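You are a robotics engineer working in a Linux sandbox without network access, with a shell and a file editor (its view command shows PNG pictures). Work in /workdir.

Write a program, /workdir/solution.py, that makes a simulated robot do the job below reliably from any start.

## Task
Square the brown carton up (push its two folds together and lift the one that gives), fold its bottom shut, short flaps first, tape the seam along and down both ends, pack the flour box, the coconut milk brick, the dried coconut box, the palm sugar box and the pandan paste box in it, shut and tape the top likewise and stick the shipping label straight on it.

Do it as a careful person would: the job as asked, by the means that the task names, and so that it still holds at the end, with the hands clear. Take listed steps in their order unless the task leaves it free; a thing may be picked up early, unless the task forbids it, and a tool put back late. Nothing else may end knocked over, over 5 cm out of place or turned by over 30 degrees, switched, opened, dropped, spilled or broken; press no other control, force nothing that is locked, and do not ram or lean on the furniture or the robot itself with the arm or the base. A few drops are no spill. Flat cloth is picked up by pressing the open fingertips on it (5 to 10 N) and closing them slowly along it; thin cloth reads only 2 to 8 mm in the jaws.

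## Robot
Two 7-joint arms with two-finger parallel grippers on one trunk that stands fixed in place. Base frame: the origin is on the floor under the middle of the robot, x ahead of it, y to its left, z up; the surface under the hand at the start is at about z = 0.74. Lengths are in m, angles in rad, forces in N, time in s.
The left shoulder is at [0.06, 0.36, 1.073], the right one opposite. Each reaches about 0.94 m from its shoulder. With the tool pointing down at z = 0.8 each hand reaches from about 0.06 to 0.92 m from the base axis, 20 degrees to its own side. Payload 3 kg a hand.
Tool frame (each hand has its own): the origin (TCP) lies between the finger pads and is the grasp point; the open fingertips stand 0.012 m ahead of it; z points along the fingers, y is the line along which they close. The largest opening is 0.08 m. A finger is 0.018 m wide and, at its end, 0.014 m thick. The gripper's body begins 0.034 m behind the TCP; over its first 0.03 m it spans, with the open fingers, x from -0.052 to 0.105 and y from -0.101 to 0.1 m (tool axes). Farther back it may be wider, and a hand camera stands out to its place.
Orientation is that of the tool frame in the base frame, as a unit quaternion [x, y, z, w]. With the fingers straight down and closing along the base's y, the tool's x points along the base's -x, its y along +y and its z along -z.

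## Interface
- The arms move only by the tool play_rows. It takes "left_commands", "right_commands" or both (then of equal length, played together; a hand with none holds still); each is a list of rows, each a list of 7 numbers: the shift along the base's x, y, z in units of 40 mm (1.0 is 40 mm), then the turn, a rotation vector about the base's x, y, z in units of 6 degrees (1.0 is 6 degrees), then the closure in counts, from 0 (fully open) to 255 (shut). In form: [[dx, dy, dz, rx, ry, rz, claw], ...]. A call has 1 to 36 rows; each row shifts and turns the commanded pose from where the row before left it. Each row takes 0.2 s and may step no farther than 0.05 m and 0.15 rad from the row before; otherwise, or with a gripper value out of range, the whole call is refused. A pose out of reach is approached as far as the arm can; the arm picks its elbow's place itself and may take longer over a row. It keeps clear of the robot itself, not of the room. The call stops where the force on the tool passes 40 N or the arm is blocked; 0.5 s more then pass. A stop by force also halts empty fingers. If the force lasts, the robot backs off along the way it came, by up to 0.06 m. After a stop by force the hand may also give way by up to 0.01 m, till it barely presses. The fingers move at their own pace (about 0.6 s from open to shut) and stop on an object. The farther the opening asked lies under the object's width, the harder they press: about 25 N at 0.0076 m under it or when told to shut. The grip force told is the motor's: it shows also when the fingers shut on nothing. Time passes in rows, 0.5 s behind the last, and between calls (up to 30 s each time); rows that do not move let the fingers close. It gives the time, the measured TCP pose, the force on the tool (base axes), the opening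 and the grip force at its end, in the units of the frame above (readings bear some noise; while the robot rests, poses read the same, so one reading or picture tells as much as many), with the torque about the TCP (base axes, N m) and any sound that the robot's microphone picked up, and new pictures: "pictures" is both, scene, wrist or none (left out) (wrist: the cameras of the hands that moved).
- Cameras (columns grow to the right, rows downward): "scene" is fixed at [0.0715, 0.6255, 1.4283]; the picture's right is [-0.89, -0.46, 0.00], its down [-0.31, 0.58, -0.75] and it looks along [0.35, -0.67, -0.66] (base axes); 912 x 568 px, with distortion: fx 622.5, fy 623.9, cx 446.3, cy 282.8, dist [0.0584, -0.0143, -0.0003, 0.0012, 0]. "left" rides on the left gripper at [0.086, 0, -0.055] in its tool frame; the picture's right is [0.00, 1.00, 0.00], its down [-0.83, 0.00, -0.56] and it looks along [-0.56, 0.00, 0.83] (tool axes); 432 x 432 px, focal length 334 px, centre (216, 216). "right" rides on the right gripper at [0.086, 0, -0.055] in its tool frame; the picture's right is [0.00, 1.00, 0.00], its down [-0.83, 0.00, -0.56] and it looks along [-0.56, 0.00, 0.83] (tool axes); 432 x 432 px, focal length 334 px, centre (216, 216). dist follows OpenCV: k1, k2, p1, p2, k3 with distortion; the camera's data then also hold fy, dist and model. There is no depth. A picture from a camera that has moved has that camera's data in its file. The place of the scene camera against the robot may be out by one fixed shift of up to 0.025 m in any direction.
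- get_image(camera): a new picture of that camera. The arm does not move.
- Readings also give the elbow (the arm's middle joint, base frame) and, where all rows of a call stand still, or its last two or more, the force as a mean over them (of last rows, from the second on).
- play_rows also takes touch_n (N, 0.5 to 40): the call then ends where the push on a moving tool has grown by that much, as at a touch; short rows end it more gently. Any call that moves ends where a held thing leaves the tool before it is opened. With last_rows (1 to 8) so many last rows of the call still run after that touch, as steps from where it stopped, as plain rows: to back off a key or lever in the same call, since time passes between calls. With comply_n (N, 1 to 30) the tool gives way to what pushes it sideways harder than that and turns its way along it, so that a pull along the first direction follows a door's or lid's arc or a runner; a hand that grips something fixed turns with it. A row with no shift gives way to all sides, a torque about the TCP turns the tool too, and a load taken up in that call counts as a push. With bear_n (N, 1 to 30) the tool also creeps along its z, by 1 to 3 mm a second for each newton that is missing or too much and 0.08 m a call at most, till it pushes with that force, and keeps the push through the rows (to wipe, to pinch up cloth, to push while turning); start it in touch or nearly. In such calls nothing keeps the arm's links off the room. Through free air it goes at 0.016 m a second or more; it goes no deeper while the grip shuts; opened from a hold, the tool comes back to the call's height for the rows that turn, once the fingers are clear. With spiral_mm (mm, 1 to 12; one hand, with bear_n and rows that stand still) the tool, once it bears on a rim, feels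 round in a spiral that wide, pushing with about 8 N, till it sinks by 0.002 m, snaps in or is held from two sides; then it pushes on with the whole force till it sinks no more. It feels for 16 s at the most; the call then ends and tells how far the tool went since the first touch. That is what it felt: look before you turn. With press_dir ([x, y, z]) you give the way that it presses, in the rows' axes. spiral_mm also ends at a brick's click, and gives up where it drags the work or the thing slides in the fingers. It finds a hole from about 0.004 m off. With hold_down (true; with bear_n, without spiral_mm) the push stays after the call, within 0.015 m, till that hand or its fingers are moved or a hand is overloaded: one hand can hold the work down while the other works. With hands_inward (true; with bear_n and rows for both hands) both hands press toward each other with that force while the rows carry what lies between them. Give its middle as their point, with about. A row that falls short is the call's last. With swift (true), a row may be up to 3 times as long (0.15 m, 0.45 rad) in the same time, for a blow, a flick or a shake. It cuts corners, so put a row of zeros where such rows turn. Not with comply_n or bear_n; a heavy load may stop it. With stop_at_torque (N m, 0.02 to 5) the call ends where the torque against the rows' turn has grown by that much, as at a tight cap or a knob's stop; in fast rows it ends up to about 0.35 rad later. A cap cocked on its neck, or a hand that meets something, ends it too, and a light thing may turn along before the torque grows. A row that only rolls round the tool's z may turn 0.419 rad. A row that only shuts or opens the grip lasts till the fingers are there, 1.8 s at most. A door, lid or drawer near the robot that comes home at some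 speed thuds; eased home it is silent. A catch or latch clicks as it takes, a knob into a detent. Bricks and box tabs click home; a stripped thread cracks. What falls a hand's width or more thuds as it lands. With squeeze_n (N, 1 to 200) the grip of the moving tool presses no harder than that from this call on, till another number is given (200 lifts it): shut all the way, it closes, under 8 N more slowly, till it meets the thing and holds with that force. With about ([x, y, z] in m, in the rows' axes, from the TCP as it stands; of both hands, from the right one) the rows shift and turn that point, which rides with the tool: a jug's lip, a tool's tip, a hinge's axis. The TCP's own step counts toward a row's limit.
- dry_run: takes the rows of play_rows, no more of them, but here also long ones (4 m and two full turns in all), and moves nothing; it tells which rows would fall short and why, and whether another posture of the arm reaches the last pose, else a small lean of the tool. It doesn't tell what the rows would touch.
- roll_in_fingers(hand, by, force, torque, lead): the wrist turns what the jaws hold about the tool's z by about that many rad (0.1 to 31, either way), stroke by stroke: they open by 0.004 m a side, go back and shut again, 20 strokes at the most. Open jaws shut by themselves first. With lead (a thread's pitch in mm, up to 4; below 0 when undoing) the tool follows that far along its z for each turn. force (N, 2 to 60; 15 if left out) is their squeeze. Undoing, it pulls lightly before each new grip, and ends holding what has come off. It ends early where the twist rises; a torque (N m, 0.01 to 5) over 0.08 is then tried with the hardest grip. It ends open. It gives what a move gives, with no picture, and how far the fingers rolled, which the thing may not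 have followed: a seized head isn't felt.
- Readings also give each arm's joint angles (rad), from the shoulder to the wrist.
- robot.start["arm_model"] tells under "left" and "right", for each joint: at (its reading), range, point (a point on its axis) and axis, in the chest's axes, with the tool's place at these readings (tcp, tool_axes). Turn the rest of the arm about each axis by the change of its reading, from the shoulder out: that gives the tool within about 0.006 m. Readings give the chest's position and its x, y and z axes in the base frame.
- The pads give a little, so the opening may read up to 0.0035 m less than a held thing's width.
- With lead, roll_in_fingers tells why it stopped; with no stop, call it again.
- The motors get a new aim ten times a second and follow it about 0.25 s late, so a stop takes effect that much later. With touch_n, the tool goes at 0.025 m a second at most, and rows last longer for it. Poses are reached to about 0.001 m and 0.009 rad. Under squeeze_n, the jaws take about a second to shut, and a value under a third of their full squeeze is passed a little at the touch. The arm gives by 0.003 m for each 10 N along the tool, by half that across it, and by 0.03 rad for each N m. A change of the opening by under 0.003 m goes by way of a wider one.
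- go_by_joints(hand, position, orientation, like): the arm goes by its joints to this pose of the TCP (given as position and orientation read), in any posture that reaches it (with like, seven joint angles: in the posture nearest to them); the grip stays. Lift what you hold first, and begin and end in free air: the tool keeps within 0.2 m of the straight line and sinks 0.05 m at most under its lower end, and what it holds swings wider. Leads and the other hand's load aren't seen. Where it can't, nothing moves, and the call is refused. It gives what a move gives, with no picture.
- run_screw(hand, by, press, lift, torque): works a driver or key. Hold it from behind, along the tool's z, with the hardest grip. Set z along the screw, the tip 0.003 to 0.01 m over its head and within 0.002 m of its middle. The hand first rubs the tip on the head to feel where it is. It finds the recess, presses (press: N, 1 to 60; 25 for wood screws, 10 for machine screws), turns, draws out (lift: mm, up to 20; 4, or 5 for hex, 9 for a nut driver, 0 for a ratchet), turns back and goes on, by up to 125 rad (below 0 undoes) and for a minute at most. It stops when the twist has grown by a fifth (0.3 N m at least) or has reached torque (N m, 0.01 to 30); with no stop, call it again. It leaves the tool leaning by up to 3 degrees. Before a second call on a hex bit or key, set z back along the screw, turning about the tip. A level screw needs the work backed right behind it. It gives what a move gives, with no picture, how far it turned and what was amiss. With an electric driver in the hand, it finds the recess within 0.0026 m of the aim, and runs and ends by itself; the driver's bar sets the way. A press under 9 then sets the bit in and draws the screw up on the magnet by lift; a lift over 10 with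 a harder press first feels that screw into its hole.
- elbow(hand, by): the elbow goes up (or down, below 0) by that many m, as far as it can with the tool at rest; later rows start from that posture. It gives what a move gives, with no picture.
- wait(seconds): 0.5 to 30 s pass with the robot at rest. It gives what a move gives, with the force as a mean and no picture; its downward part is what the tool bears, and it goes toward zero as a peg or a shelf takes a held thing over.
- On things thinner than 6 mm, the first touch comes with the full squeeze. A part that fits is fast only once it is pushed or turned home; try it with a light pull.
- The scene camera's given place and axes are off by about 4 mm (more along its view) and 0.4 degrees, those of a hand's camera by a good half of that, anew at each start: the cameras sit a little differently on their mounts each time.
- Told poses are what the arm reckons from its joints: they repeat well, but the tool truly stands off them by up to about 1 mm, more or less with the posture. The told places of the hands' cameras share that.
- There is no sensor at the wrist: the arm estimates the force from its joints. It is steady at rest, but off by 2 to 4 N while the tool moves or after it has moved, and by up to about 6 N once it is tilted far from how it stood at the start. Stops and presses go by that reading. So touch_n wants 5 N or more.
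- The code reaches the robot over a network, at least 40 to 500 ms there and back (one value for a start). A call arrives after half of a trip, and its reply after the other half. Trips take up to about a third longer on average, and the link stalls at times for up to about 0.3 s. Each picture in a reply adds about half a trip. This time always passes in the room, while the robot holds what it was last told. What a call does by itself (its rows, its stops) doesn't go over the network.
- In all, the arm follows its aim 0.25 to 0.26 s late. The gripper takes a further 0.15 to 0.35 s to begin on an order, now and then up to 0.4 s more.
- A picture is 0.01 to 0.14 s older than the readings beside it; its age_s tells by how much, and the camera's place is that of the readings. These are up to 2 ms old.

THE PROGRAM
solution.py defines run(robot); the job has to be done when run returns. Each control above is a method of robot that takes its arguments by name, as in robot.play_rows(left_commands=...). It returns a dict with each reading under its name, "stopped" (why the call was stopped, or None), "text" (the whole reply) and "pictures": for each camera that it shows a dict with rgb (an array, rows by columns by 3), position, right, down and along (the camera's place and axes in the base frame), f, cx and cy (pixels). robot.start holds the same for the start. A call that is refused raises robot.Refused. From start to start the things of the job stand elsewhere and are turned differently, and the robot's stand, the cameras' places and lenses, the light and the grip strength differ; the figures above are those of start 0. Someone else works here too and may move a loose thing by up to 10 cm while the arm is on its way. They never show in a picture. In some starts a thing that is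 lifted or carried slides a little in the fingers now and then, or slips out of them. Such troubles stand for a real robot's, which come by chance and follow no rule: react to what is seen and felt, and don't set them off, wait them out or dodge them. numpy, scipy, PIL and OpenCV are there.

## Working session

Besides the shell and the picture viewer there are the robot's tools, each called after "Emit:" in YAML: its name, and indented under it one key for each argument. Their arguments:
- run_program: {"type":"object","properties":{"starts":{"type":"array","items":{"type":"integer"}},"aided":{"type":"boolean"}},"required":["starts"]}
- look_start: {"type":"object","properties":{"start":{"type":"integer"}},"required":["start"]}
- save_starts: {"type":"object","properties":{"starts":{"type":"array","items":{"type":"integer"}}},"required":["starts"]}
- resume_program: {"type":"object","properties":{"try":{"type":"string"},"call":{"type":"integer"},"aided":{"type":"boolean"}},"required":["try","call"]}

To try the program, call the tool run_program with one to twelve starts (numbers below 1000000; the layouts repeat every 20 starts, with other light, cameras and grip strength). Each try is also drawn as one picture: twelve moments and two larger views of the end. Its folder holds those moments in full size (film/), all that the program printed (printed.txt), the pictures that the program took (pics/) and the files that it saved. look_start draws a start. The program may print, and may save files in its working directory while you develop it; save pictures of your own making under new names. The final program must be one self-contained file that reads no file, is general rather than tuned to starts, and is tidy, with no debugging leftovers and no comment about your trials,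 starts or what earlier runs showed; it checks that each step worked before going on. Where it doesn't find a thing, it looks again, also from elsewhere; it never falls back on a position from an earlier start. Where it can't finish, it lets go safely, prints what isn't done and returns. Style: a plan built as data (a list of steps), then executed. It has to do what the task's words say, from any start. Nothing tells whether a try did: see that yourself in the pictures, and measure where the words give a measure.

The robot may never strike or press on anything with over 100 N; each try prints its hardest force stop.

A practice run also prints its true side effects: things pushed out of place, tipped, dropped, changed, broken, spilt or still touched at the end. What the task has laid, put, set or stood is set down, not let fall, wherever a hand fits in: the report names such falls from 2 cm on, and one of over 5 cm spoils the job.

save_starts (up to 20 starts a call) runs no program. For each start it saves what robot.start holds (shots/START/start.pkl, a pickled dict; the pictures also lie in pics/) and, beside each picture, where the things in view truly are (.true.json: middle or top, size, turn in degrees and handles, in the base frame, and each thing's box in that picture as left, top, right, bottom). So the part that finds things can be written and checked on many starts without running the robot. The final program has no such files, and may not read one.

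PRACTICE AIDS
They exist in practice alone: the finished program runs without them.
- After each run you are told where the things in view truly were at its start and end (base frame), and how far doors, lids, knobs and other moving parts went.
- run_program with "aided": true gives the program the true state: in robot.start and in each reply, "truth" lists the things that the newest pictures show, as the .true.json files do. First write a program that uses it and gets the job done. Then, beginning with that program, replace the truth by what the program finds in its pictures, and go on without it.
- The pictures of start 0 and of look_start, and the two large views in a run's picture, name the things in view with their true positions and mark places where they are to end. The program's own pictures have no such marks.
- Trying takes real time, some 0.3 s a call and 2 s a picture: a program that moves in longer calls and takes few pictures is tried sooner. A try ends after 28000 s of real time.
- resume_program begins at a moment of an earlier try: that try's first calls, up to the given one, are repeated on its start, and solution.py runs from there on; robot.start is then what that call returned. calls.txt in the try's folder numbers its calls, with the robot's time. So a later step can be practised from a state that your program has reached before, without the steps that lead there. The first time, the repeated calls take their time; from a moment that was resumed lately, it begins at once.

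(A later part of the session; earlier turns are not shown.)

View /workdir/pics/scenes0.png

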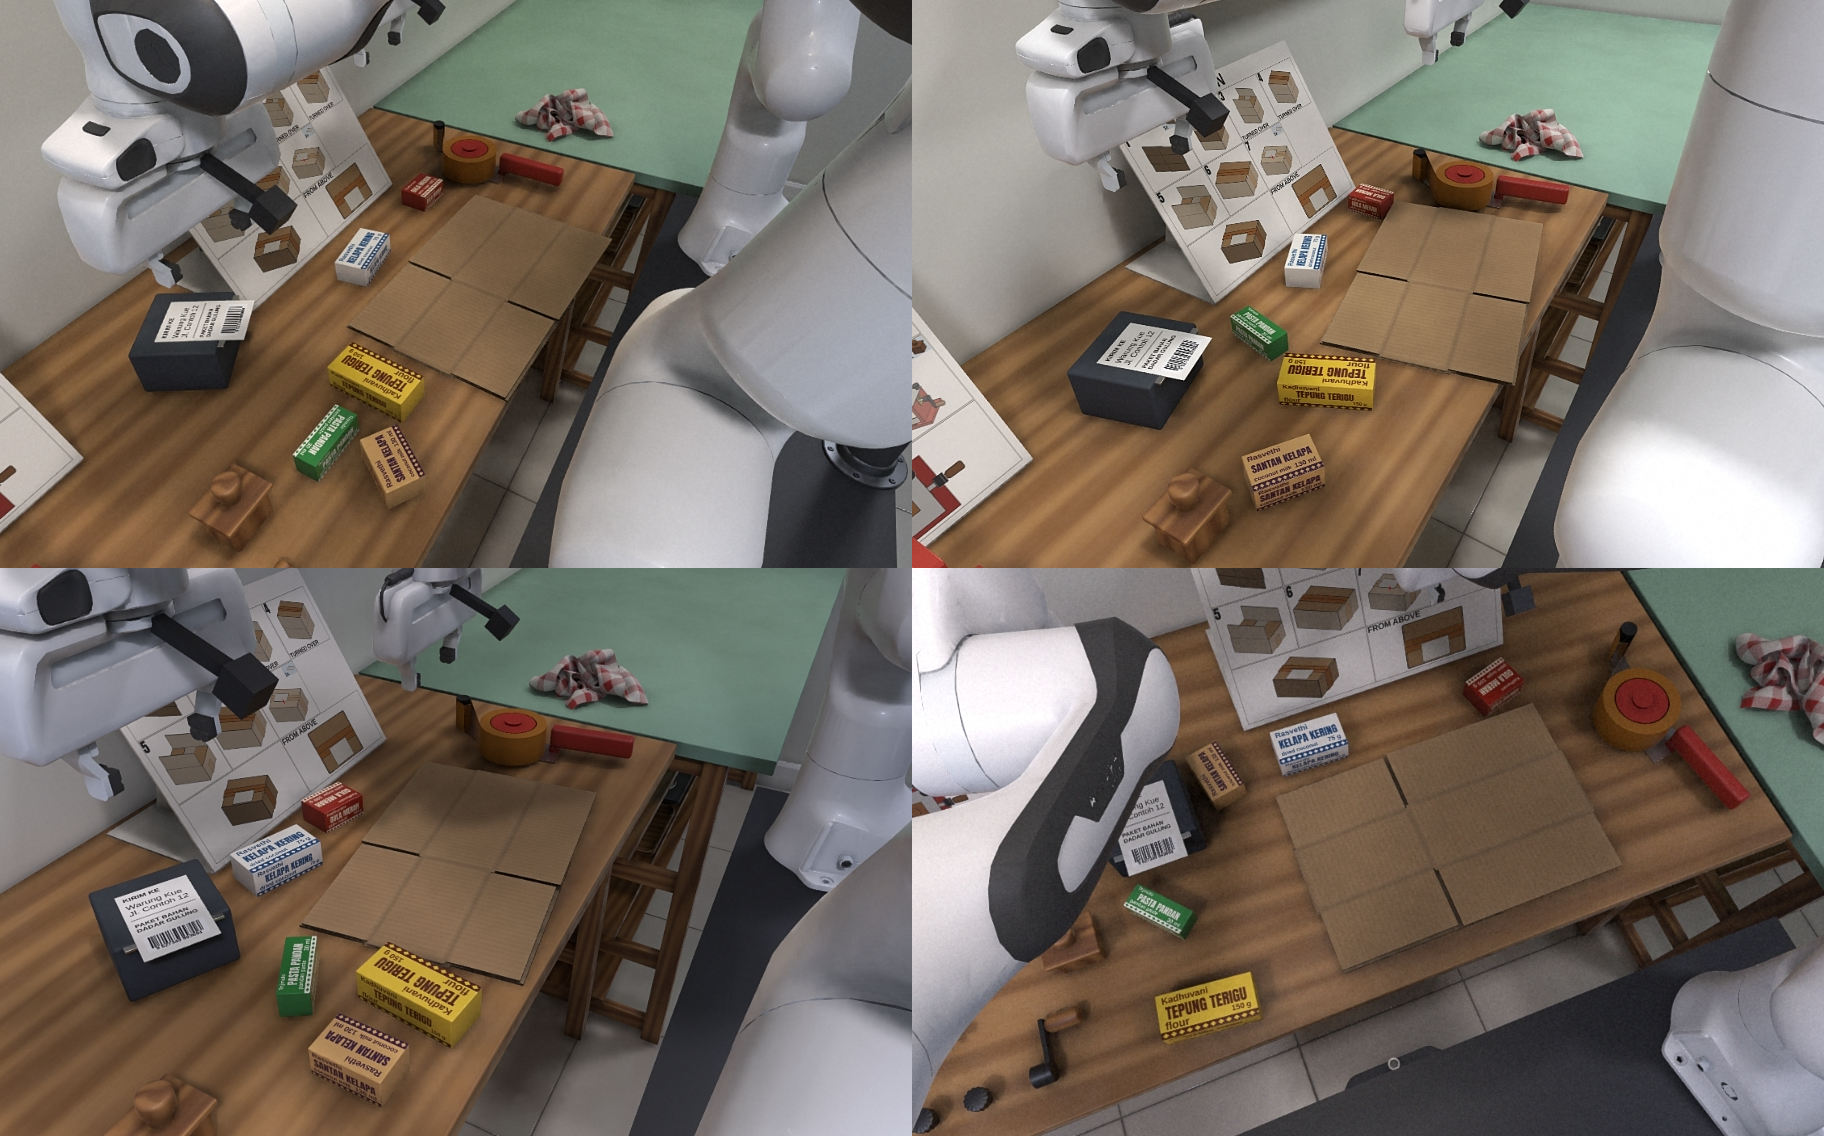

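```bash
cd /workdir; python3 - <<'E'
from PIL import Image
W=Image.new('RGB',(456*4,284*4))
for i in range(16):
    W.paste(Image.open(f'shots/{4+i}/pics/000_scene.png').resize((456,284),Image.LANCZOS),((i%4)*456,(i//4)*284))
W.save(f'pics/scenes_rest.png')
E
python3 - <<'E'
import pickle
for s in range(20):
    d=pickle.load(open(f'/workdir/shots/{s}/start.pkl','rb'))
    print(s,d['left_position'],d['left_orientation'],d['right_position'],d['right_orientation'],d['chest position'],d['chest axes'][0], d['arm_model']['left']['point'][0], d['pictures']['left']['f'],d['pictures']['scene']['f'])
E
```

```text
0 [0.4914, 0.3307, 1.0604] [0.0, 1.0, 0.0, -0.001] [0.6167, -0.1632, 1.0562] [-0.001, 1.0, 0.0, 0.0] [0.0, -0.0001, 1.073] [1.0, 0.0004, 0.0] [0.06, 0.36, 0.0] 333.7 622.5
1 [0.6053, 0.2544, 1.0597] [0.0, 1.0, -0.001, 0.0] [0.479, -0.1975, 1.0747] [0.0, 1.0, 0.0, 0.0] [0.0, 0.0001, 1.0732] [1.0, 0.0004, 0.0] [0.06, 0.36, 0.0] 333.7 637.9
2 [0.5233, 0.2749, 1.0761] [0.0, 1.0, 0.0, -0.001] [0.545, -0.1629, 0.9807] [-0.001, 1.0, 0.0, 0.0] [0.0, 0.0001, 1.0731] [1.0, 0.0004, 0.0] [0.06, 0.36, 0.0] 333.7 743.2
3 [0.5154, 0.2406, 1.0723] [-0.001, 1.0, 0.0, 0.0] [0.634, -0.2307, 0.9854] [-0.001, 1.0, 0.0, 0.0] [-0.0001, 0.0, 1.0731] [1.0, 0.0004, 0.0] [0.06, 0.36, 0.0] 333.7 732.8
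4 [0.6032, 0.3242, 1.0458] [0.001, 1.0, 0.001, 0.001] [0.6547, -0.2184, 1.0227] [0.0, 1.0, -0.001, 0.0] [-0.0, 0.0, 1.073] [1.0, 0.0004, 0.0] [0.06, 0.36, 0.0] 333.7 736.7
5 [0.5231, 0.3219, 0.9858] [-0.001, 1.0, 0.0, 0.0] [0.5483, -0.1147, 1.0616] [0.0, 1.0, 0.0, 0.0] [0.0, -0.0, 1.0731] [1.0, 0.0004, 0.0] [0.06, 0.36, 0.0] 333.7 756.2
6 [0.5315, 0.3335, 1.0584] [-0.001, 1.0, -0.001, -0.001] [0.5859, -0.2519, 0.9968] [-0.001, 1.0, 0.0, 0.0] [-0.0001, -0.0001, 1.0732] [1.0, 0.0, 0.0] [0.06, 0.36, 0.0] 333.7 756.2
7 [0.4803, 0.2686, 0.9928] [0.001, 1.0, 0.0, 0.001] [0.5755, -0.1554, 0.9917] [-0.001, 1.0, 0.0, 0.0] [0.0, 0.0, 1.0731] [1.0, 0.0004, 0.0] [0.06, 0.36, 0.0] 333.7 634.9
8 [0.5526, 0.1579, 1.0276] [-0.001, 1.0, 0.0, 0.0] [0.5058, -0.2956, 1.0497] [0.0, 1.0, 0.0, 0.0] [-0.0, 0.0002, 1.073] [1.0, 0.0004, 0.0] [0.06, 0.36, 0.0] 333.7 661.0
9 [0.5235, 0.2116, 1.0734] [0.0, 1.0, 0.0, 0.0] [0.5871, -0.2, 1.0385] [-0.001, 1.0, 0.0, 0.0] [-0.0001, -0.0001, 1.073] [1.0, 0.0004, 0.0] [0.06, 0.36, 0.0] 333.7 756.2
10 [0.586, 0.2876, 1.0359] [0.0, 1.0, 0.0, 0.0] [0.4656, -0.1351, 0.9814] [0.0, 1.0, 0.0, 0.0] [-0.0, -0.0001, 1.0728] [1.0, 0.0, 0.0] [0.06, 0.36, 0.0] 333.7 692.0
11 [0.6382, 0.2857, 0.9925] [0.0, 1.0, 0.0, 0.001] [0.5149, -0.2749, 1.0114] [0.0, 1.0, 0.0, -0.001] [-0.0001, 0.0, 1.0731] [1.0, 0.0, 0.0] [0.06, 0.36, 0.0] 333.7 668.9
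12 [0.4895, 0.3887, 1.0412] [-0.001, 1.0, 0.0, 0.0] [0.4788, -0.0781, 0.9941] [0.0, 1.0, 0.001, 0.0] [0.0, -0.0, 1.073] [1.0, 0.0004, 0.0] [0.06, 0.36, 0.0] 333.7 736.2
13 [0.5757, 0.2819, 0.9827] [-0.001, 1.0, 0.0, 0.0] [0.5038, -0.1786, 0.9828] [-0.001, 1.0, 0.0, 0.0] [0.0001, -0.0001, 1.073] [1.0, 0.0004, 0.0] [0.06, 0.36, 0.0] 333.7 756.2
14 [0.4446, 0.3252, 0.9825] [0.0, 1.0, 0.0, -0.001] [0.4055, -0.0634, 1.0859] [0.001, 1.0, 0.001, 0.0] [0.0001, -0.0, 1.073] [1.0, 0.0, 0.0] [0.06, 0.36, 0.0] 333.7 748.9
15 [0.4879, 0.3374, 1.0659] [0.0, 1.0, 0.0, 0.0] [0.5781, -0.1147, 1.0393] [0.0, 1.0, 0.0, 0.0] [0.0, 0.0, 1.073] [1.0, 0.0, 0.0] [0.06, 0.36, 0.0] 333.7 756.2
16 [0.6351, 0.1998, 1.0402] [-0.001, 1.0, 0.0, 0.0] [0.5836, -0.227, 1.0782] [0.0, 1.0, 0.0, 0.0] [0.0001, 0.0001, 1.073] [1.0, 0.0004, 0.0] [0.06, 0.36, 0.0] 333.7 756.2
17 [0.4907, 0.2437, 1.015] [0.0, 1.0, 0.0, -0.001] [0.5679, -0.1981, 0.9832] [0.0, 1.0, 0.0, 0.0] [-0.0001, 0.0001, 1.0729] [1.0, 0.0004, 0.0] [0.06, 0.36, 0.0] 333.7 577.2
18 [0.5441, 0.2374, 1.0555] [0.0, 1.0, 0.0, -0.001] [0.524, -0.2551, 1.0533] [-0.001, 1.0, 0.0, 0.0] [0.0001, -0.0, 1.0731] [1.0, 0.0004, 0.0] [0.06, 0.36, 0.0] 333.7 756.2
19 [0.554, 0.3319, 1.0395] [0.0, 1.0, 0.0, 0.0] [0.615, -0.257, 1.064] [0.0, 1.0, 0.0, 0.0] [-0.0001, -0.0, 1.073] [1.0, 0.0004, 0.0] [0.06, 0.36, 0.0] 333.7 754.9
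```

View /workdir/pics/scenes_rest.png

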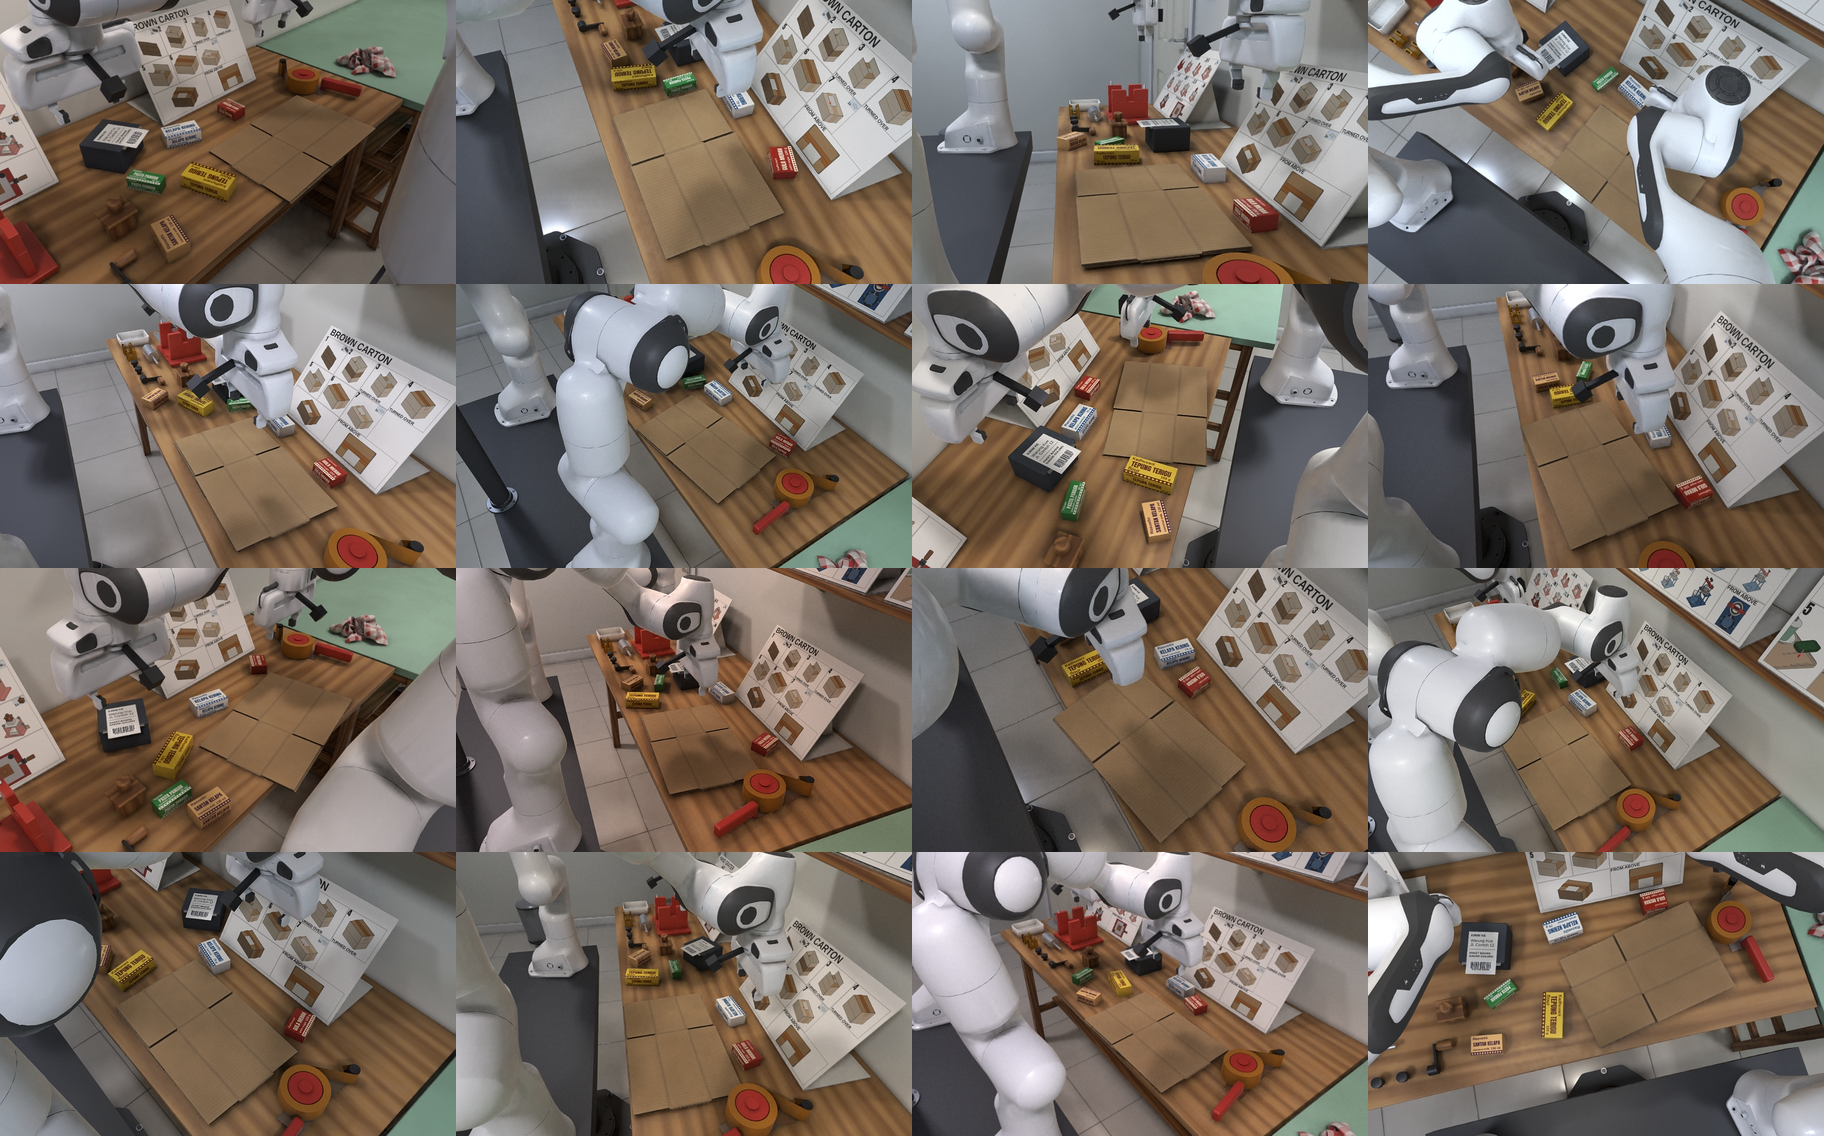

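```bash
mkdir -p /workdir/src /workdir/exp; cd /workdir; cat > src/devlib.py <<'E'
import math, pickle, json
import numpy as np
import cv2
from scipy.spatial.transform import Rotation as Rot

A = np.array
DOWN = A([[-1., 0, 0], [0, 1, 0], [0, 0, -1]])
def rx(d): return Rot.from_euler('x', d, degrees=True).as_matrix()
def ry(d): return Rot.from_euler('y', d, degrees=True).as_matrix()
def rz(d): return Rot.from_euler('z', d, degrees=True).as_matrix()
def unit(v):
    v = A(v, float); return v / np.linalg.norm(v)
def frame(z, y):
    z = unit(z); y = A(y, float); y = unit(y - z * (y @ z))
    return np.column_stack([np.cross(y, z), y, z])
CAM_P = A([0.086, 0, -0.055])
CAM_R = np.column_stack([[0, 1, 0], [-0.828, 0, -0.5607], [-0.5607, 0, 0.828]])
def cam_pose(eye, target, right=(0, 1, 0)):
    al = unit(A(target) - A(eye)); r = A(right, float); r = unit(r - al * (r @ al))
    C = np.column_stack([r, np.cross(al, r), al]); R = C @ CAM_R.T
    R = Rot.from_matrix(R).as_matrix()
    return A(eye) - R @ CAM_P, R

class Bot:
    def __init__(s, robot):
        s.r = robot; s.last = robot.start; s.n = 0
        s.p = {}; s.R = {}; s.c = {}
        for h in ('left', 'right'):
            s.sync(h); w = s.last[h + '_gripper_width']
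            s.c[h] = 255 if s.last[h + '_finger_force'] > 3 else int(round(np.clip(255 * (1 - w / 0.08), 0, 255)))
    def sync(s, h):
        s.p[h] = s.pos(h); s.R[h] = s.rot(h)
    def pos(s, h): return A(s.last[h + '_position'], float)
    def rot(s, h): return Rot.from_quat(s.last[h + '_orientation']).as_matrix()
    def force(s, h): return A(s.last[h + '_ft_force'], float)
    def rows(s, paths, step, turn, claws, hold):
        hands = list(paths); n_pts = len(paths[hands[0]])
        out = {h: [] for h in hands}; cur = {h: (s.p[h], s.R[h]) for h in hands}
        for k in range(n_pts):
            seg = {}; n = 1
            for h in hands:
                w = paths[h][k]; p = cur[h][0] if w[0] is None else A(w[0], float); R = cur[h][1] if w[1] is None else w[1]
                d = p - cur[h][0]; rv = Rot.from_matrix(R @ cur[h][1].T).as_rotvec()
                n = max(n, math.ceil(np.linalg.norm(d) / step - 1e-6), math.ceil(np.linalg.norm(rv) / turn - 1e-6))
                seg[h] = (d, rv); cur[h] = (p, R)
                if len(w) > 2: claws[h] = w[2]
            for h in hands:
                d, rv = seg[h]
                out[h] += [[*map(float, d / n / 0.04), *map(float, np.degrees(rv) / n / 6), int(claws[h])]] * n
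        for h in hands: out[h] += [[0., 0, 0, 0, 0, 0, int(claws[h])]] * hold
        return out, cur
    def path(s, left=None, right=None, step=0.04, turn=0.13, hold=0, pics=None, **kw):
        paths = {h: v for h, v in (('left', left), ('right', right)) if v is not None}
        claws = {h: s.c[h] for h in paths}
        out, cur = s.rows(paths, step, turn, claws, hold)
        n = len(next(iter(out.values())))
        for i in range(0, n, 36):
            a = {h + '_commands': out[h][i:i + 36] for h in out}
            if pics and i + 36 >= n: a['pictures'] = pics
            s.last = s.r.play_rows(**a, **kw)
            if s.last['stopped']: break
        for h in paths:
            s.c[h] = claws[h]
            if s.last['stopped'] or kw.get('comply_n') or kw.get('bear_n'): s.sync(h)
            else: s.p[h], s.R[h] = cur[h]
        if s.last['stopped']: print('STOPPED', s.last['stopped'])
        return s.last
    def go(s, h, p=None, R=None, c=None, **kw):
        return s.path(**{h: [(p, R) if c is None else (p, R, c)]}, **kw)
    def by(s, h, d, **kw): return s.go(h, s.p[h] + A(d), **kw)
    def grip(s, h, c, **kw): return s.go(h, None, None, c, **kw)
    def pic(s, cam):
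        r = s.r.get_image(camera=cam)
        if 'left_position' in r: s.last = r
        return r['pictures'][cam]
    def show(s, tag=''):
        o = f"[{tag}] t={s.last.get('clock')}"
        for h in ('left', 'right'):
            e = np.degrees(Rot.from_matrix(s.rot(h) @ s.R[h].T).magnitude())
            o += f" | {h[0].upper()} {s.pos(h).round(4).tolist()} err {((s.pos(h)-s.p[h])*1000).round(1).tolist()} {e:.1f}d F {s.force(h).round(1).tolist()} w {s.last[h+'_gripper_width']} g {s.last[h+'_finger_force']}"
        print(o)
    def truth(s, *keys):
        for t in s.last.get('truth', []) if isinstance(s.last.get('truth'), list) else s.last.get('truth', {}).get('things', []):
            if any(k in t['name'] for k in keys): print('    ', {k: v for k, v in t.items() if k != 'box'})
E
cat > mk.sh <<'E'
#!/bin/bash
cat /workdir/src/devlib.py "$@" > /workdir/solution.py; python3 -m py_compile /workdir/solution.py
E
chmod +x mk.sh
cat > exp/e1.py <<'E'
def run(robot):
    b = Bot(robot)
    print(type(robot.start.get('truth')), str(robot.start.get('truth'))[:300])
    def look(h, eye, tgt, right=(0,1,0)):
        p, R = cam_pose(eye, tgt, right)
        r = b.go(h, p, R, pics='wrist'); b.show('look')
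        return r
    r = look('right', [0.40,-0.05,1.10], [0.74,-0.047,0.87]); print(r['text']); print(list(r))
    look('right', [0.52,-0.15,1.03], [0.76,-0.15,0.89])
    look('right', [0.52,0.05,1.03], [0.76,0.05,0.89])
    look('right', [0.38,-0.10,1.25], [0.38,-0.10,0.74])
    look('right', [0.52,-0.385,1.08], [0.52,-0.385,0.74])
    look('right', [0.60,-0.385,0.98], [0.62,-0.385,0.74])
    look('right', [0.60,-0.55,0.93], [0.60,-0.385,0.77], (-1,0,0))
    look('right', [0.60,-0.55,1.1], [0.60,-0.385,0.77], (0,1,0))
    look('right', [0.4,-0.4,1.15], [0.60,-0.385,0.77], (0,1,0))
    look('left', [0.50,0.2,1.0], [0.65,0.25,0.81], (0,1,0))
    look('left', [0.45,0.13,0.93], [0.65,0.25,0.81], (-0.5,1,0))
    look('left', [0.40,0.25,1.2], [0.45,0.25,0.74], (0,1,0))
    b.pic('scene')
E
./mk.sh exp/e1.py
```

```text
(no output)
```

Emit:
run_program:
  starts: [0]
  aided: true

```text
start 0: the program ran to its end; ended at 26 s after 13 calls; force stops 2, the hardest at 40 N; side effects: none; picture: runs/002_start0/film.png
truly, at the start (base frame, m): brown carton middle [0.381, 0.005, 0.742], turned -93.0 degrees; flour box middle [0.417, 0.195, 0.76], turned -4.0 degrees; brown carton inside top [0.336, 0.007, 0.828], turned -93.0 degrees; coconut milk brick middle [0.331, 0.293, 0.758], turned -34.0 degrees; dried coconut box middle [0.582, -0.023, 0.759], turned -81.0 degrees; palm sugar box middle [0.593, -0.243, 0.757], turned -92.0 degrees; pandan paste box middle [0.42, 0.302, 0.757], turned 89.0 degrees; shipping label middle [0.65, 0.249, 0.815], turned -60.0 degrees; carton leaflet middle [0.766, -0.047, 0.873], turned -90.0 degrees; wooden pusher middle [0.453, 0.425, 0.781], turned -90.0 degrees; brown carton back top flap middle [0.465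, -0.17, 0.752], turned to 0.0 degrees (shut 90.0, open 0.0); label feeder middle [0.672, 0.262, 0.777], turned -60.0 degrees; red tape gun middle [0.522, -0.385, 0.769], turned -2.0 degrees; crank handle middle [0.34, 0.476, 0.753], turned 0.0 degrees; brown carton front top flap middle [0.475, 0.0, 0.742], turned to 0.0 degrees (shut 90.0, open 0.0); brown carton back wall middle [0.372, -0.165, 0.752], turned to 178.0 degrees (shut 90.0, open 0.0)
truly, at the end (base frame, m): brown carton middle [0.381, 0.005, 0.742], turned -93.0 degrees; flour box middle [0.417, 0.195, 0.76], turned -4.0 degrees; brown carton inside top [0.336, 0.007, 0.828], turned -93.0 degrees; coconut milk brick middle [0.331, 0.293, 0.758], turned -34.0 degrees; dried coconut box middle [0.582, -0.023, 0.759], turned -81.0 degrees; palm sugar box middle [0.593, -0.243, 0.757], turned -92.0 degrees; pandan paste box middle [0.42, 0.302, 0.757], turned 89.0 degrees; shipping label middle [0.65, 0.249, 0.815], turned -60.0 degrees; red tape gun middle [0.522, -0.385, 0.769], turned -2.0 degrees; red checked napkin middle [0.455, -0.664, 0.763], its own corners [[0.455, -0.569, 0.741], [0.555, -0.627, 0.741], [0.485, -0.714, 0.744], [0.365, -0.648, 0.741]], 19% lying open; brown carton right top flap middle [0.459, -0.205, 0.745], turned to -0.0 degrees (shut 90.0, open 0.0); wooden pusher middle [0.453, 0.425, 0.781], turned -90.0 degrees; brown carton back top flap middle [0.465, -0.17, 0.752], turned to 0.0 degrees (shut 90.0, open 0.0); label feeder middle [0.672, 0.262, 0.777], turned -60.0 degrees; brown carton left top flap middle [0.473, 0.035, 0.749], turned to 0.0 degrees (shut 90.0, open 0.0); brown carton left wall middle [0.383, 0.04, 0.749], turned to 2.0 degrees (shut 90.0, open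 0.0)
truly, parts that move: brown carton back top flap turns from 90 (shut) to 0 (open) degrees: 0 at the start, 0 to 0 on the way, 0 at the end; brown carton front top flap turns from 90 (shut) to 0 (open) degrees: 0 at the start, 0 to 0 on the way, 0 at the end; brown carton back wall turns from 90 (shut) to 0 (open) degrees: 178 at the start, 178 to 178 on the way, 178 at the end; brown carton left top flap turns from 90 (shut) to 0 (open) degrees: 0 at the start, 0 to 0 on the way, 0 at the end; brown carton left wall turns from 90 (shut) to 0 (open) degrees: 2 at the start, 2 to 2 on the way, 2 at the end; brown carton back bottom flap turns from 90 (shut) to 0 (open) degrees: 0 at the start, 0 to 0 on the way, 0 at the end; brown carton right top flap turns from 90 (shut) to 0 (open) degrees: -0 at the start, -0 to -0 on the way, -0 at the end; brown carton right wall turns from 90 (shut) to 0 (open) degrees: 2 at the start, 2 to 2 on the way, 2 at the end
0.3303, 1.0606] err [0.0, -0.4, 0.2] 0.1d F [-0.1, 0.8, -0.3] w 0.0799 g 0.0 | R [0.6209, 0.0503, 1.018] err [-0.4, 0.3, 0.4] 0.3d F [0.7, -2.4, 0.5] w 0.0799 g 0.0
[look] t=7.6 | L [0.4914, 0.3304, 1.0605] err [0.0, -0.3, 0.1] 0.0d F [0.1, 1.3, -0.4] w 0.0799 g 0.0 | R [0.4202, -0.1003, 1.1564] err [-0.2, -0.3, 0.2] 0.2d F [3.6, 0.8, 0.7] w 0.0799 g 0.1
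STOPPED stopped in row 8 (right hand): the arm was blocked (hand on something outside); the commanded pose is now the measured one
[look] t=10.8 | L [0.4915, 0.3305, 1.0604] err [0.1, -0.2, 0.0] 0.0d F [-0.4, 1.7, 0.4] w 0.0799 g 0.0 | R [0.4966, -0.2781, 1.0527] err [0.0, 0.0, 0.0] 0.0d F [2.2, 0.2, -1.0] w 0.0799 g 0.0
STOPPED stopped in row 2 (right hand): the arm was blocked (hand on something outside); the commanded pose is now the measured one
[look] t=12.6 | L [0.4916, 0.3306, 1.06] err [0.2, -0.1, -0.4] 0.0d F [-0.4, 1.6, -0.3] w 0.0799 g 0.0 | R [0.4975, -0.286, 1.0397] err [0.0, 0.0, 0.0] 0.0d F [2.0, 0.1, 1.4] w 0.0799 g 0.1
[look] t=16.1 | L [0.4915, 0.3308, 1.06] err [0.1, 0.1, -0.4] 0.1d F [0.2, 1.1, -1.0] w 0.0799 g 0.0 | R [0.6001, -0.4544, 0.8946] err [0.1, 0.2, 0.9] 0.3d F [-0.1, -0.6, -0.7] w 0.0799 g 0.0
STOPPED stopped in row 9 (right hand): the force on the tool passed its limit at 40 N (the readings are from after the stop); the commanded pose is now the measured one
[look] t=18.5 | L [0.4916, 0.3306, 1.0601] err [0.2, -0.1, -0.3] 0.0d F [0.1, 0.5, -0.8] w 0.0799 g 0.1 | R [0.6203, -0.4825, 0.9595] err [0.0, 0.0, 0.0] 0.0d F [0.0, 1.0, 0.0] w 0.0799 g 0.0
STOPPED stopped in row 2 (right hand): the force on the tool passed its limit at 40 N (the readings are from after the stop); the commanded pose is now the measured one
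[look] t=19.5 | L [0.4917, 0.3304, 1.06] err [0.3, -0.3, -0.4] 0.0d F [-0.3, 0.1, -0.1] w 0.0799 g 0.1 | R [0.6116, -0.4784, 0.9597] err [0.0, 0.0, 0.0] 0.0d F [0.7, -0.3, 0.2] w 0.0799 g 0.0
[look] t=21.1 | L [0.5884, 0.2183, 0.9519] err [-0.2, -0.7, -1.0] 0.3d F [0.2, -0.8, 0.2] w 0.0799 g 0.1 | R [0.6114, -0.4782, 0.9595] err [-0.2, 0.2, -0.2] 0.2d F [1.3, 0.3, 0.0] w 0.0799 g 0.0
[look] t=23.0 | L [0.5381, 0.181, 0.9226] err [0.0, -0.2, -0.4] 0.4d F [3.0, 0.1, -0.7] w 0.0799 g 0.1 | R [0.6116, -0.4782, 0.9595] err [0.0, 0.2, -0.2] 0.2d F [1.0, 0.7, -0.4] w 0.0799 g 0.1
[look] t=25.6 | L [0.4501, 0.2489, 1.1103] err [-0.2, -1.1, -0.8] 0.4d F [-1.4, 0.1, -0.5] w 0.0799 g 0.1 | R [0.6114, -0.4785, 0.9595] err [-0.2, -0.1, -0.2] 0.2d F [0.1, 0.4, 0.1] w 0.0799 g 0.0
```

```bash
cd /workdir; ls runs/002_start0 runs/002_start0/pics runs/002_start0/film; head -c 2500 runs/002_start0/printed.txt; cat runs/002_start0/calls.txt | cut -c1-200
cat > mont.py <<'E'
import sys,glob
from PIL import Image,ImageDraw
def mont(files,out,cols=4,scale=1.0,crop=None):
    ims=[Image.open(f).convert('RGB') for f in files]
    if crop: ims=[i.crop(crop) for i in ims]
    w=int(max(i.width for i in ims)*scale); h=int(max(i.height for i in ims)*scale)
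    cols=min(cols,len(ims)); rows=(len(ims)+cols-1)//cols
    W=Image.new('RGB',(w*cols,h*rows))
    for k,(i,f) in enumerate(zip(ims,files)):
        i=i.resize((int(i.width*scale),int(i.height*scale)),Image.LANCZOS)
        ImageDraw.Draw(i).text((3,3),f.split('/')[-1],fill=(255,255,0))
        W.paste(i,((k%cols)*w,(k//cols)*h))
    W.save(out)
if __name__=='__main__':
    cols=int(sys.argv[1]); sc=float(sys.argv[2]); mont(sys.argv[3:],'/workdir/pics/m.png',cols,sc)
E
python3 mont.py 4 1 $(ls runs/002_start0/pics/*_right.png runs/002_start0/pics/*_left.png | grep -v 000_)
```

```text
runs/002_start0:
calls.txt
film
film.png
pics
printed.txt
solution.py

runs/002_start0/film:
00_0s.png
01_5s.png
02_5s.png
03_11s.png
04_11s.png
05_16s.png
06_16s.png
07_21s.png
08_21s.png
09_26s.png
10_26s.png
11_26s.png

runs/002_start0/pics:
000_left.json
000_left.png
000_right.json
000_right.png
000_scene.json
000_scene.png
001_right.json
001_right.png
002_right.json
002_right.png
003_right.json
003_right.png
005_right.json
005_right.png
006_right.json
006_right.png
008_right.json
008_right.png
009_right.json
009_right.png
011_right.json
011_right.png
012_right.json
012_right.png
013_left.json
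013_left.png
015_left.json
015_left.png
016_left.json
016_left.png
017_scene.json
017_scene.png
<class 'list'> [{'name': 'brown carton', 'centre': [0.381, 0.005, 0.742], 'size': [0.24, 0.101, 0.004], 'yaw': -93.0, 'tilt': 0, 'foot_top_z': [0.74, 0.743]}, {'name': 'flour box', 'centre': [0.417, 0.195, 0.76], 'size': [0.12, 0.055, 0.04], 'yaw': -4.0, 'tilt': 0, 'foot_top_z': [0.74, 0.78]}, {'name': 'brown cart
[look] t=1.6 | L [0.4916, 0.3307, 1.0603] err [0.2, 0.0, -0.1] 0.0d F [0.6, -0.1, 0.2] w 0.0799 g 0.0 | R [0.4995, -0.0495, 1.0811] err [-0.8, -0.2, 0.2] 0.3d F [1.4, -1.8, -1.3] w 0.0799 g 0.0
clock: 1.6
left_position: [0.4916, 0.3307, 1.0603]
left_orientation: [0.0, 1.0, 0.0, -0.001]
left_ft_force: [0.6, -0.1, 0.2]
left_moment: [-0.03, -0.06, -0.02]
left_gripper_width: 0.0799
left_finger_force: 0.0
left_joint angles: [-0.016, -0.335, 0.08, 2.456, 0.031, 1.021, 0.044]
left_elbow: [0.034, 0.3529, 1.398]
right_position: [0.4995, -0.0495, 1.0811]
right_orientation: [-0.002, 0.982, 0.004, 0.191]
right_ft_force: [1.4, -1.8, -1.3]
right_moment: [-0.08, 0.15, 0.11]
right_gripper_width: 0.0799
right_finger_force: 0.0
right_joint angles: [0.37, -0.176, 0.281, 2.337, -0.281, 0.677, 0.843]
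right_elbow: [0.0728, -0.3309, 1.3979]
right joints allow a turn about the tool's z of: [1.222, -4.538]
chest position: [0.0001, -0.0002, 1.073]
chest axes: [[1.0, 0.0, -0.0001], [0.0, 1.0, 0.0001], [0.0001, -0.0001, 1.0]]
['stopped', 'text', 'clock', 'left_position', 'left_orientation', 'left_ft_force', 'left_moment', 'left_gripper_width', 'left_finger_force', 'left_joint angles', 'left_elbow', 'right_position', 'right_orientation', 'right_ft_force', 'right_moment', 'right_gripper_width', 'right_finger_force', 'right_joint angles', 'right_elbow', "right joints allow a turn about the tool's z of", 'chest position', 'chest axes', 'truth', 'pictures']
[look] t=3.4 | L [0.4915, 0.3307, 1.0604] err [0.1, 0.0, 0.0] 0.0d F [-0.1, 0.7, -0.3] w 0.0799 g 0.0 | R [0.6212, -0.1503, 1.0171] err [-0.1, -0.3, -0.5] 0.2d F [1.4, -0.8, 1.5] w 0.0799 g 0.1
[look] t=5.1 | L [0.4914, 0.3303, 1.0606] err [0.0, -0.4, 0.2] 0.1d F [-0.1, 0.8, -0.3] w 0.0799 g 0.0 | R [0.6209, 0.0503, 1.018] err [-0.4, 0.3, 0.4] 0.3d F [0.7, -2.4, 0.5] w 0.0799 g 0.0
[look] t=7.6 | L [0.4914, 0.3304, 1.0605] err [0.0, -0.3, 0.1] 0.0d F [0.1, 1.3, -0.4] w 0.0799 g 0.0 | R [0.4202, -0.1003, 1.1564] err [-0.2, -0.3, 0.2] 0.2d F [3.6, 0.8, 0.7] w 0.0799 g 0.1
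STOPPED stopped in row 8 (right hand): the arm was blocked (hand on something outside); the commanded pose is now the measured one
[look] t=10.8 | L [0.4915, 1 1.6 s play_rows
2 3.4 s play_rows
3 5.1 s play_rows
4 7.6 s play_rows
5 10.8 s play_rows
6 12.6 s play_rows
7 16.1 s play_rows
8 18.5 s play_rows
9 19.5 s play_rows
10 21.1 s play_rows
11 23.0 s play_rows
12 25.6 s play_rows
13 25.7 s get_image
```

View /workdir/pics/m.png

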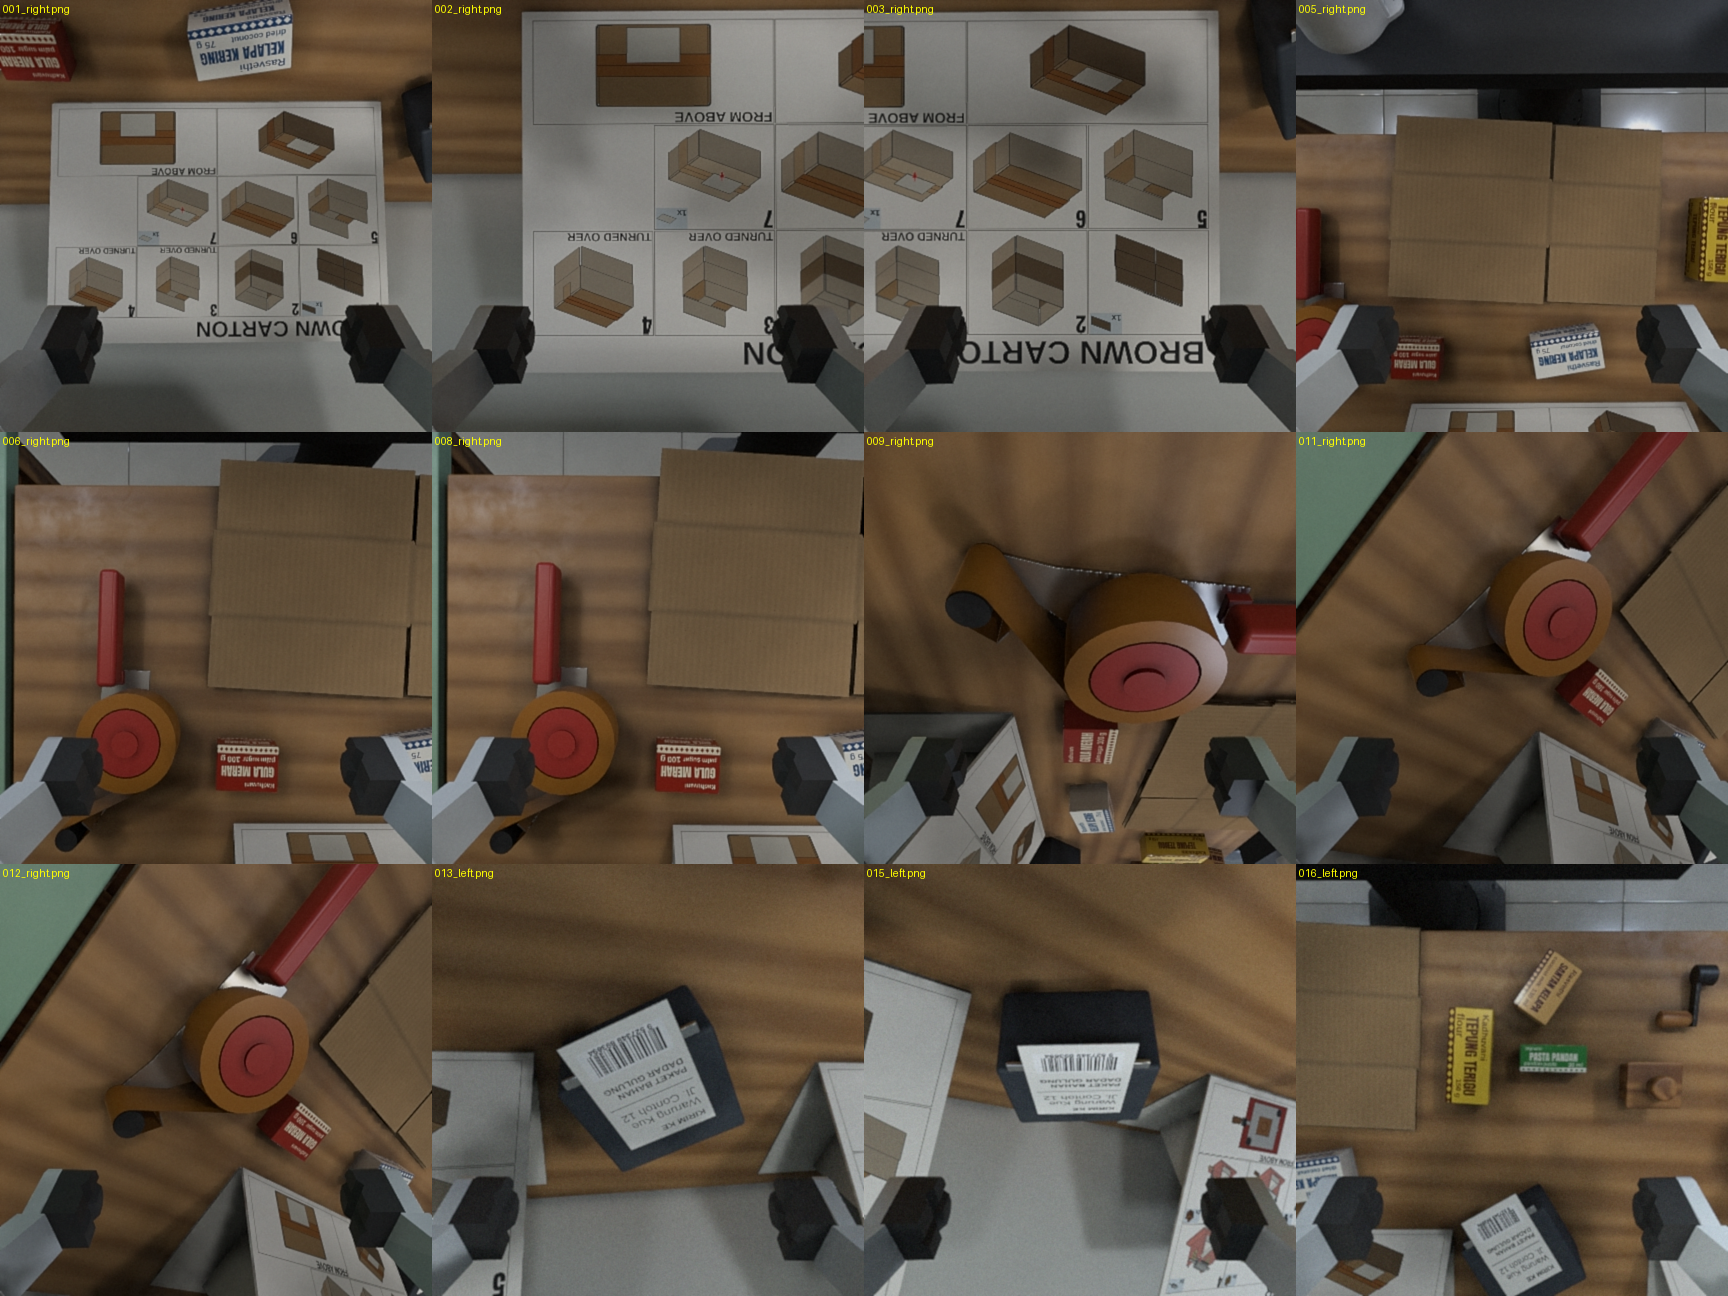

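```bash
cd /workdir; python3 - <<'E'
from PIL import Image
a=Image.open('runs/002_start0/pics/003_right.png').rotate(180).crop((70,80,432,432)).resize((905,880),Image.BICUBIC)
b=Image.open('runs/002_start0/pics/002_right.png').rotate(180).crop((0,80,362,432)).resize((905,880),Image.BICUBIC)
W=Image.new('RGB',(1810,880));W.paste(a,(0,0));W.paste(b,(905,0));W=W.point(lambda v:min(255,int(v*1.7)));W.save('pics/m.png')
print(Image.open('runs/002_start0/film.png').size,Image.open('runs/002_start0/film/03_11s.png').size)
E
```

```text
(1280, 1000) (640, 400)
```

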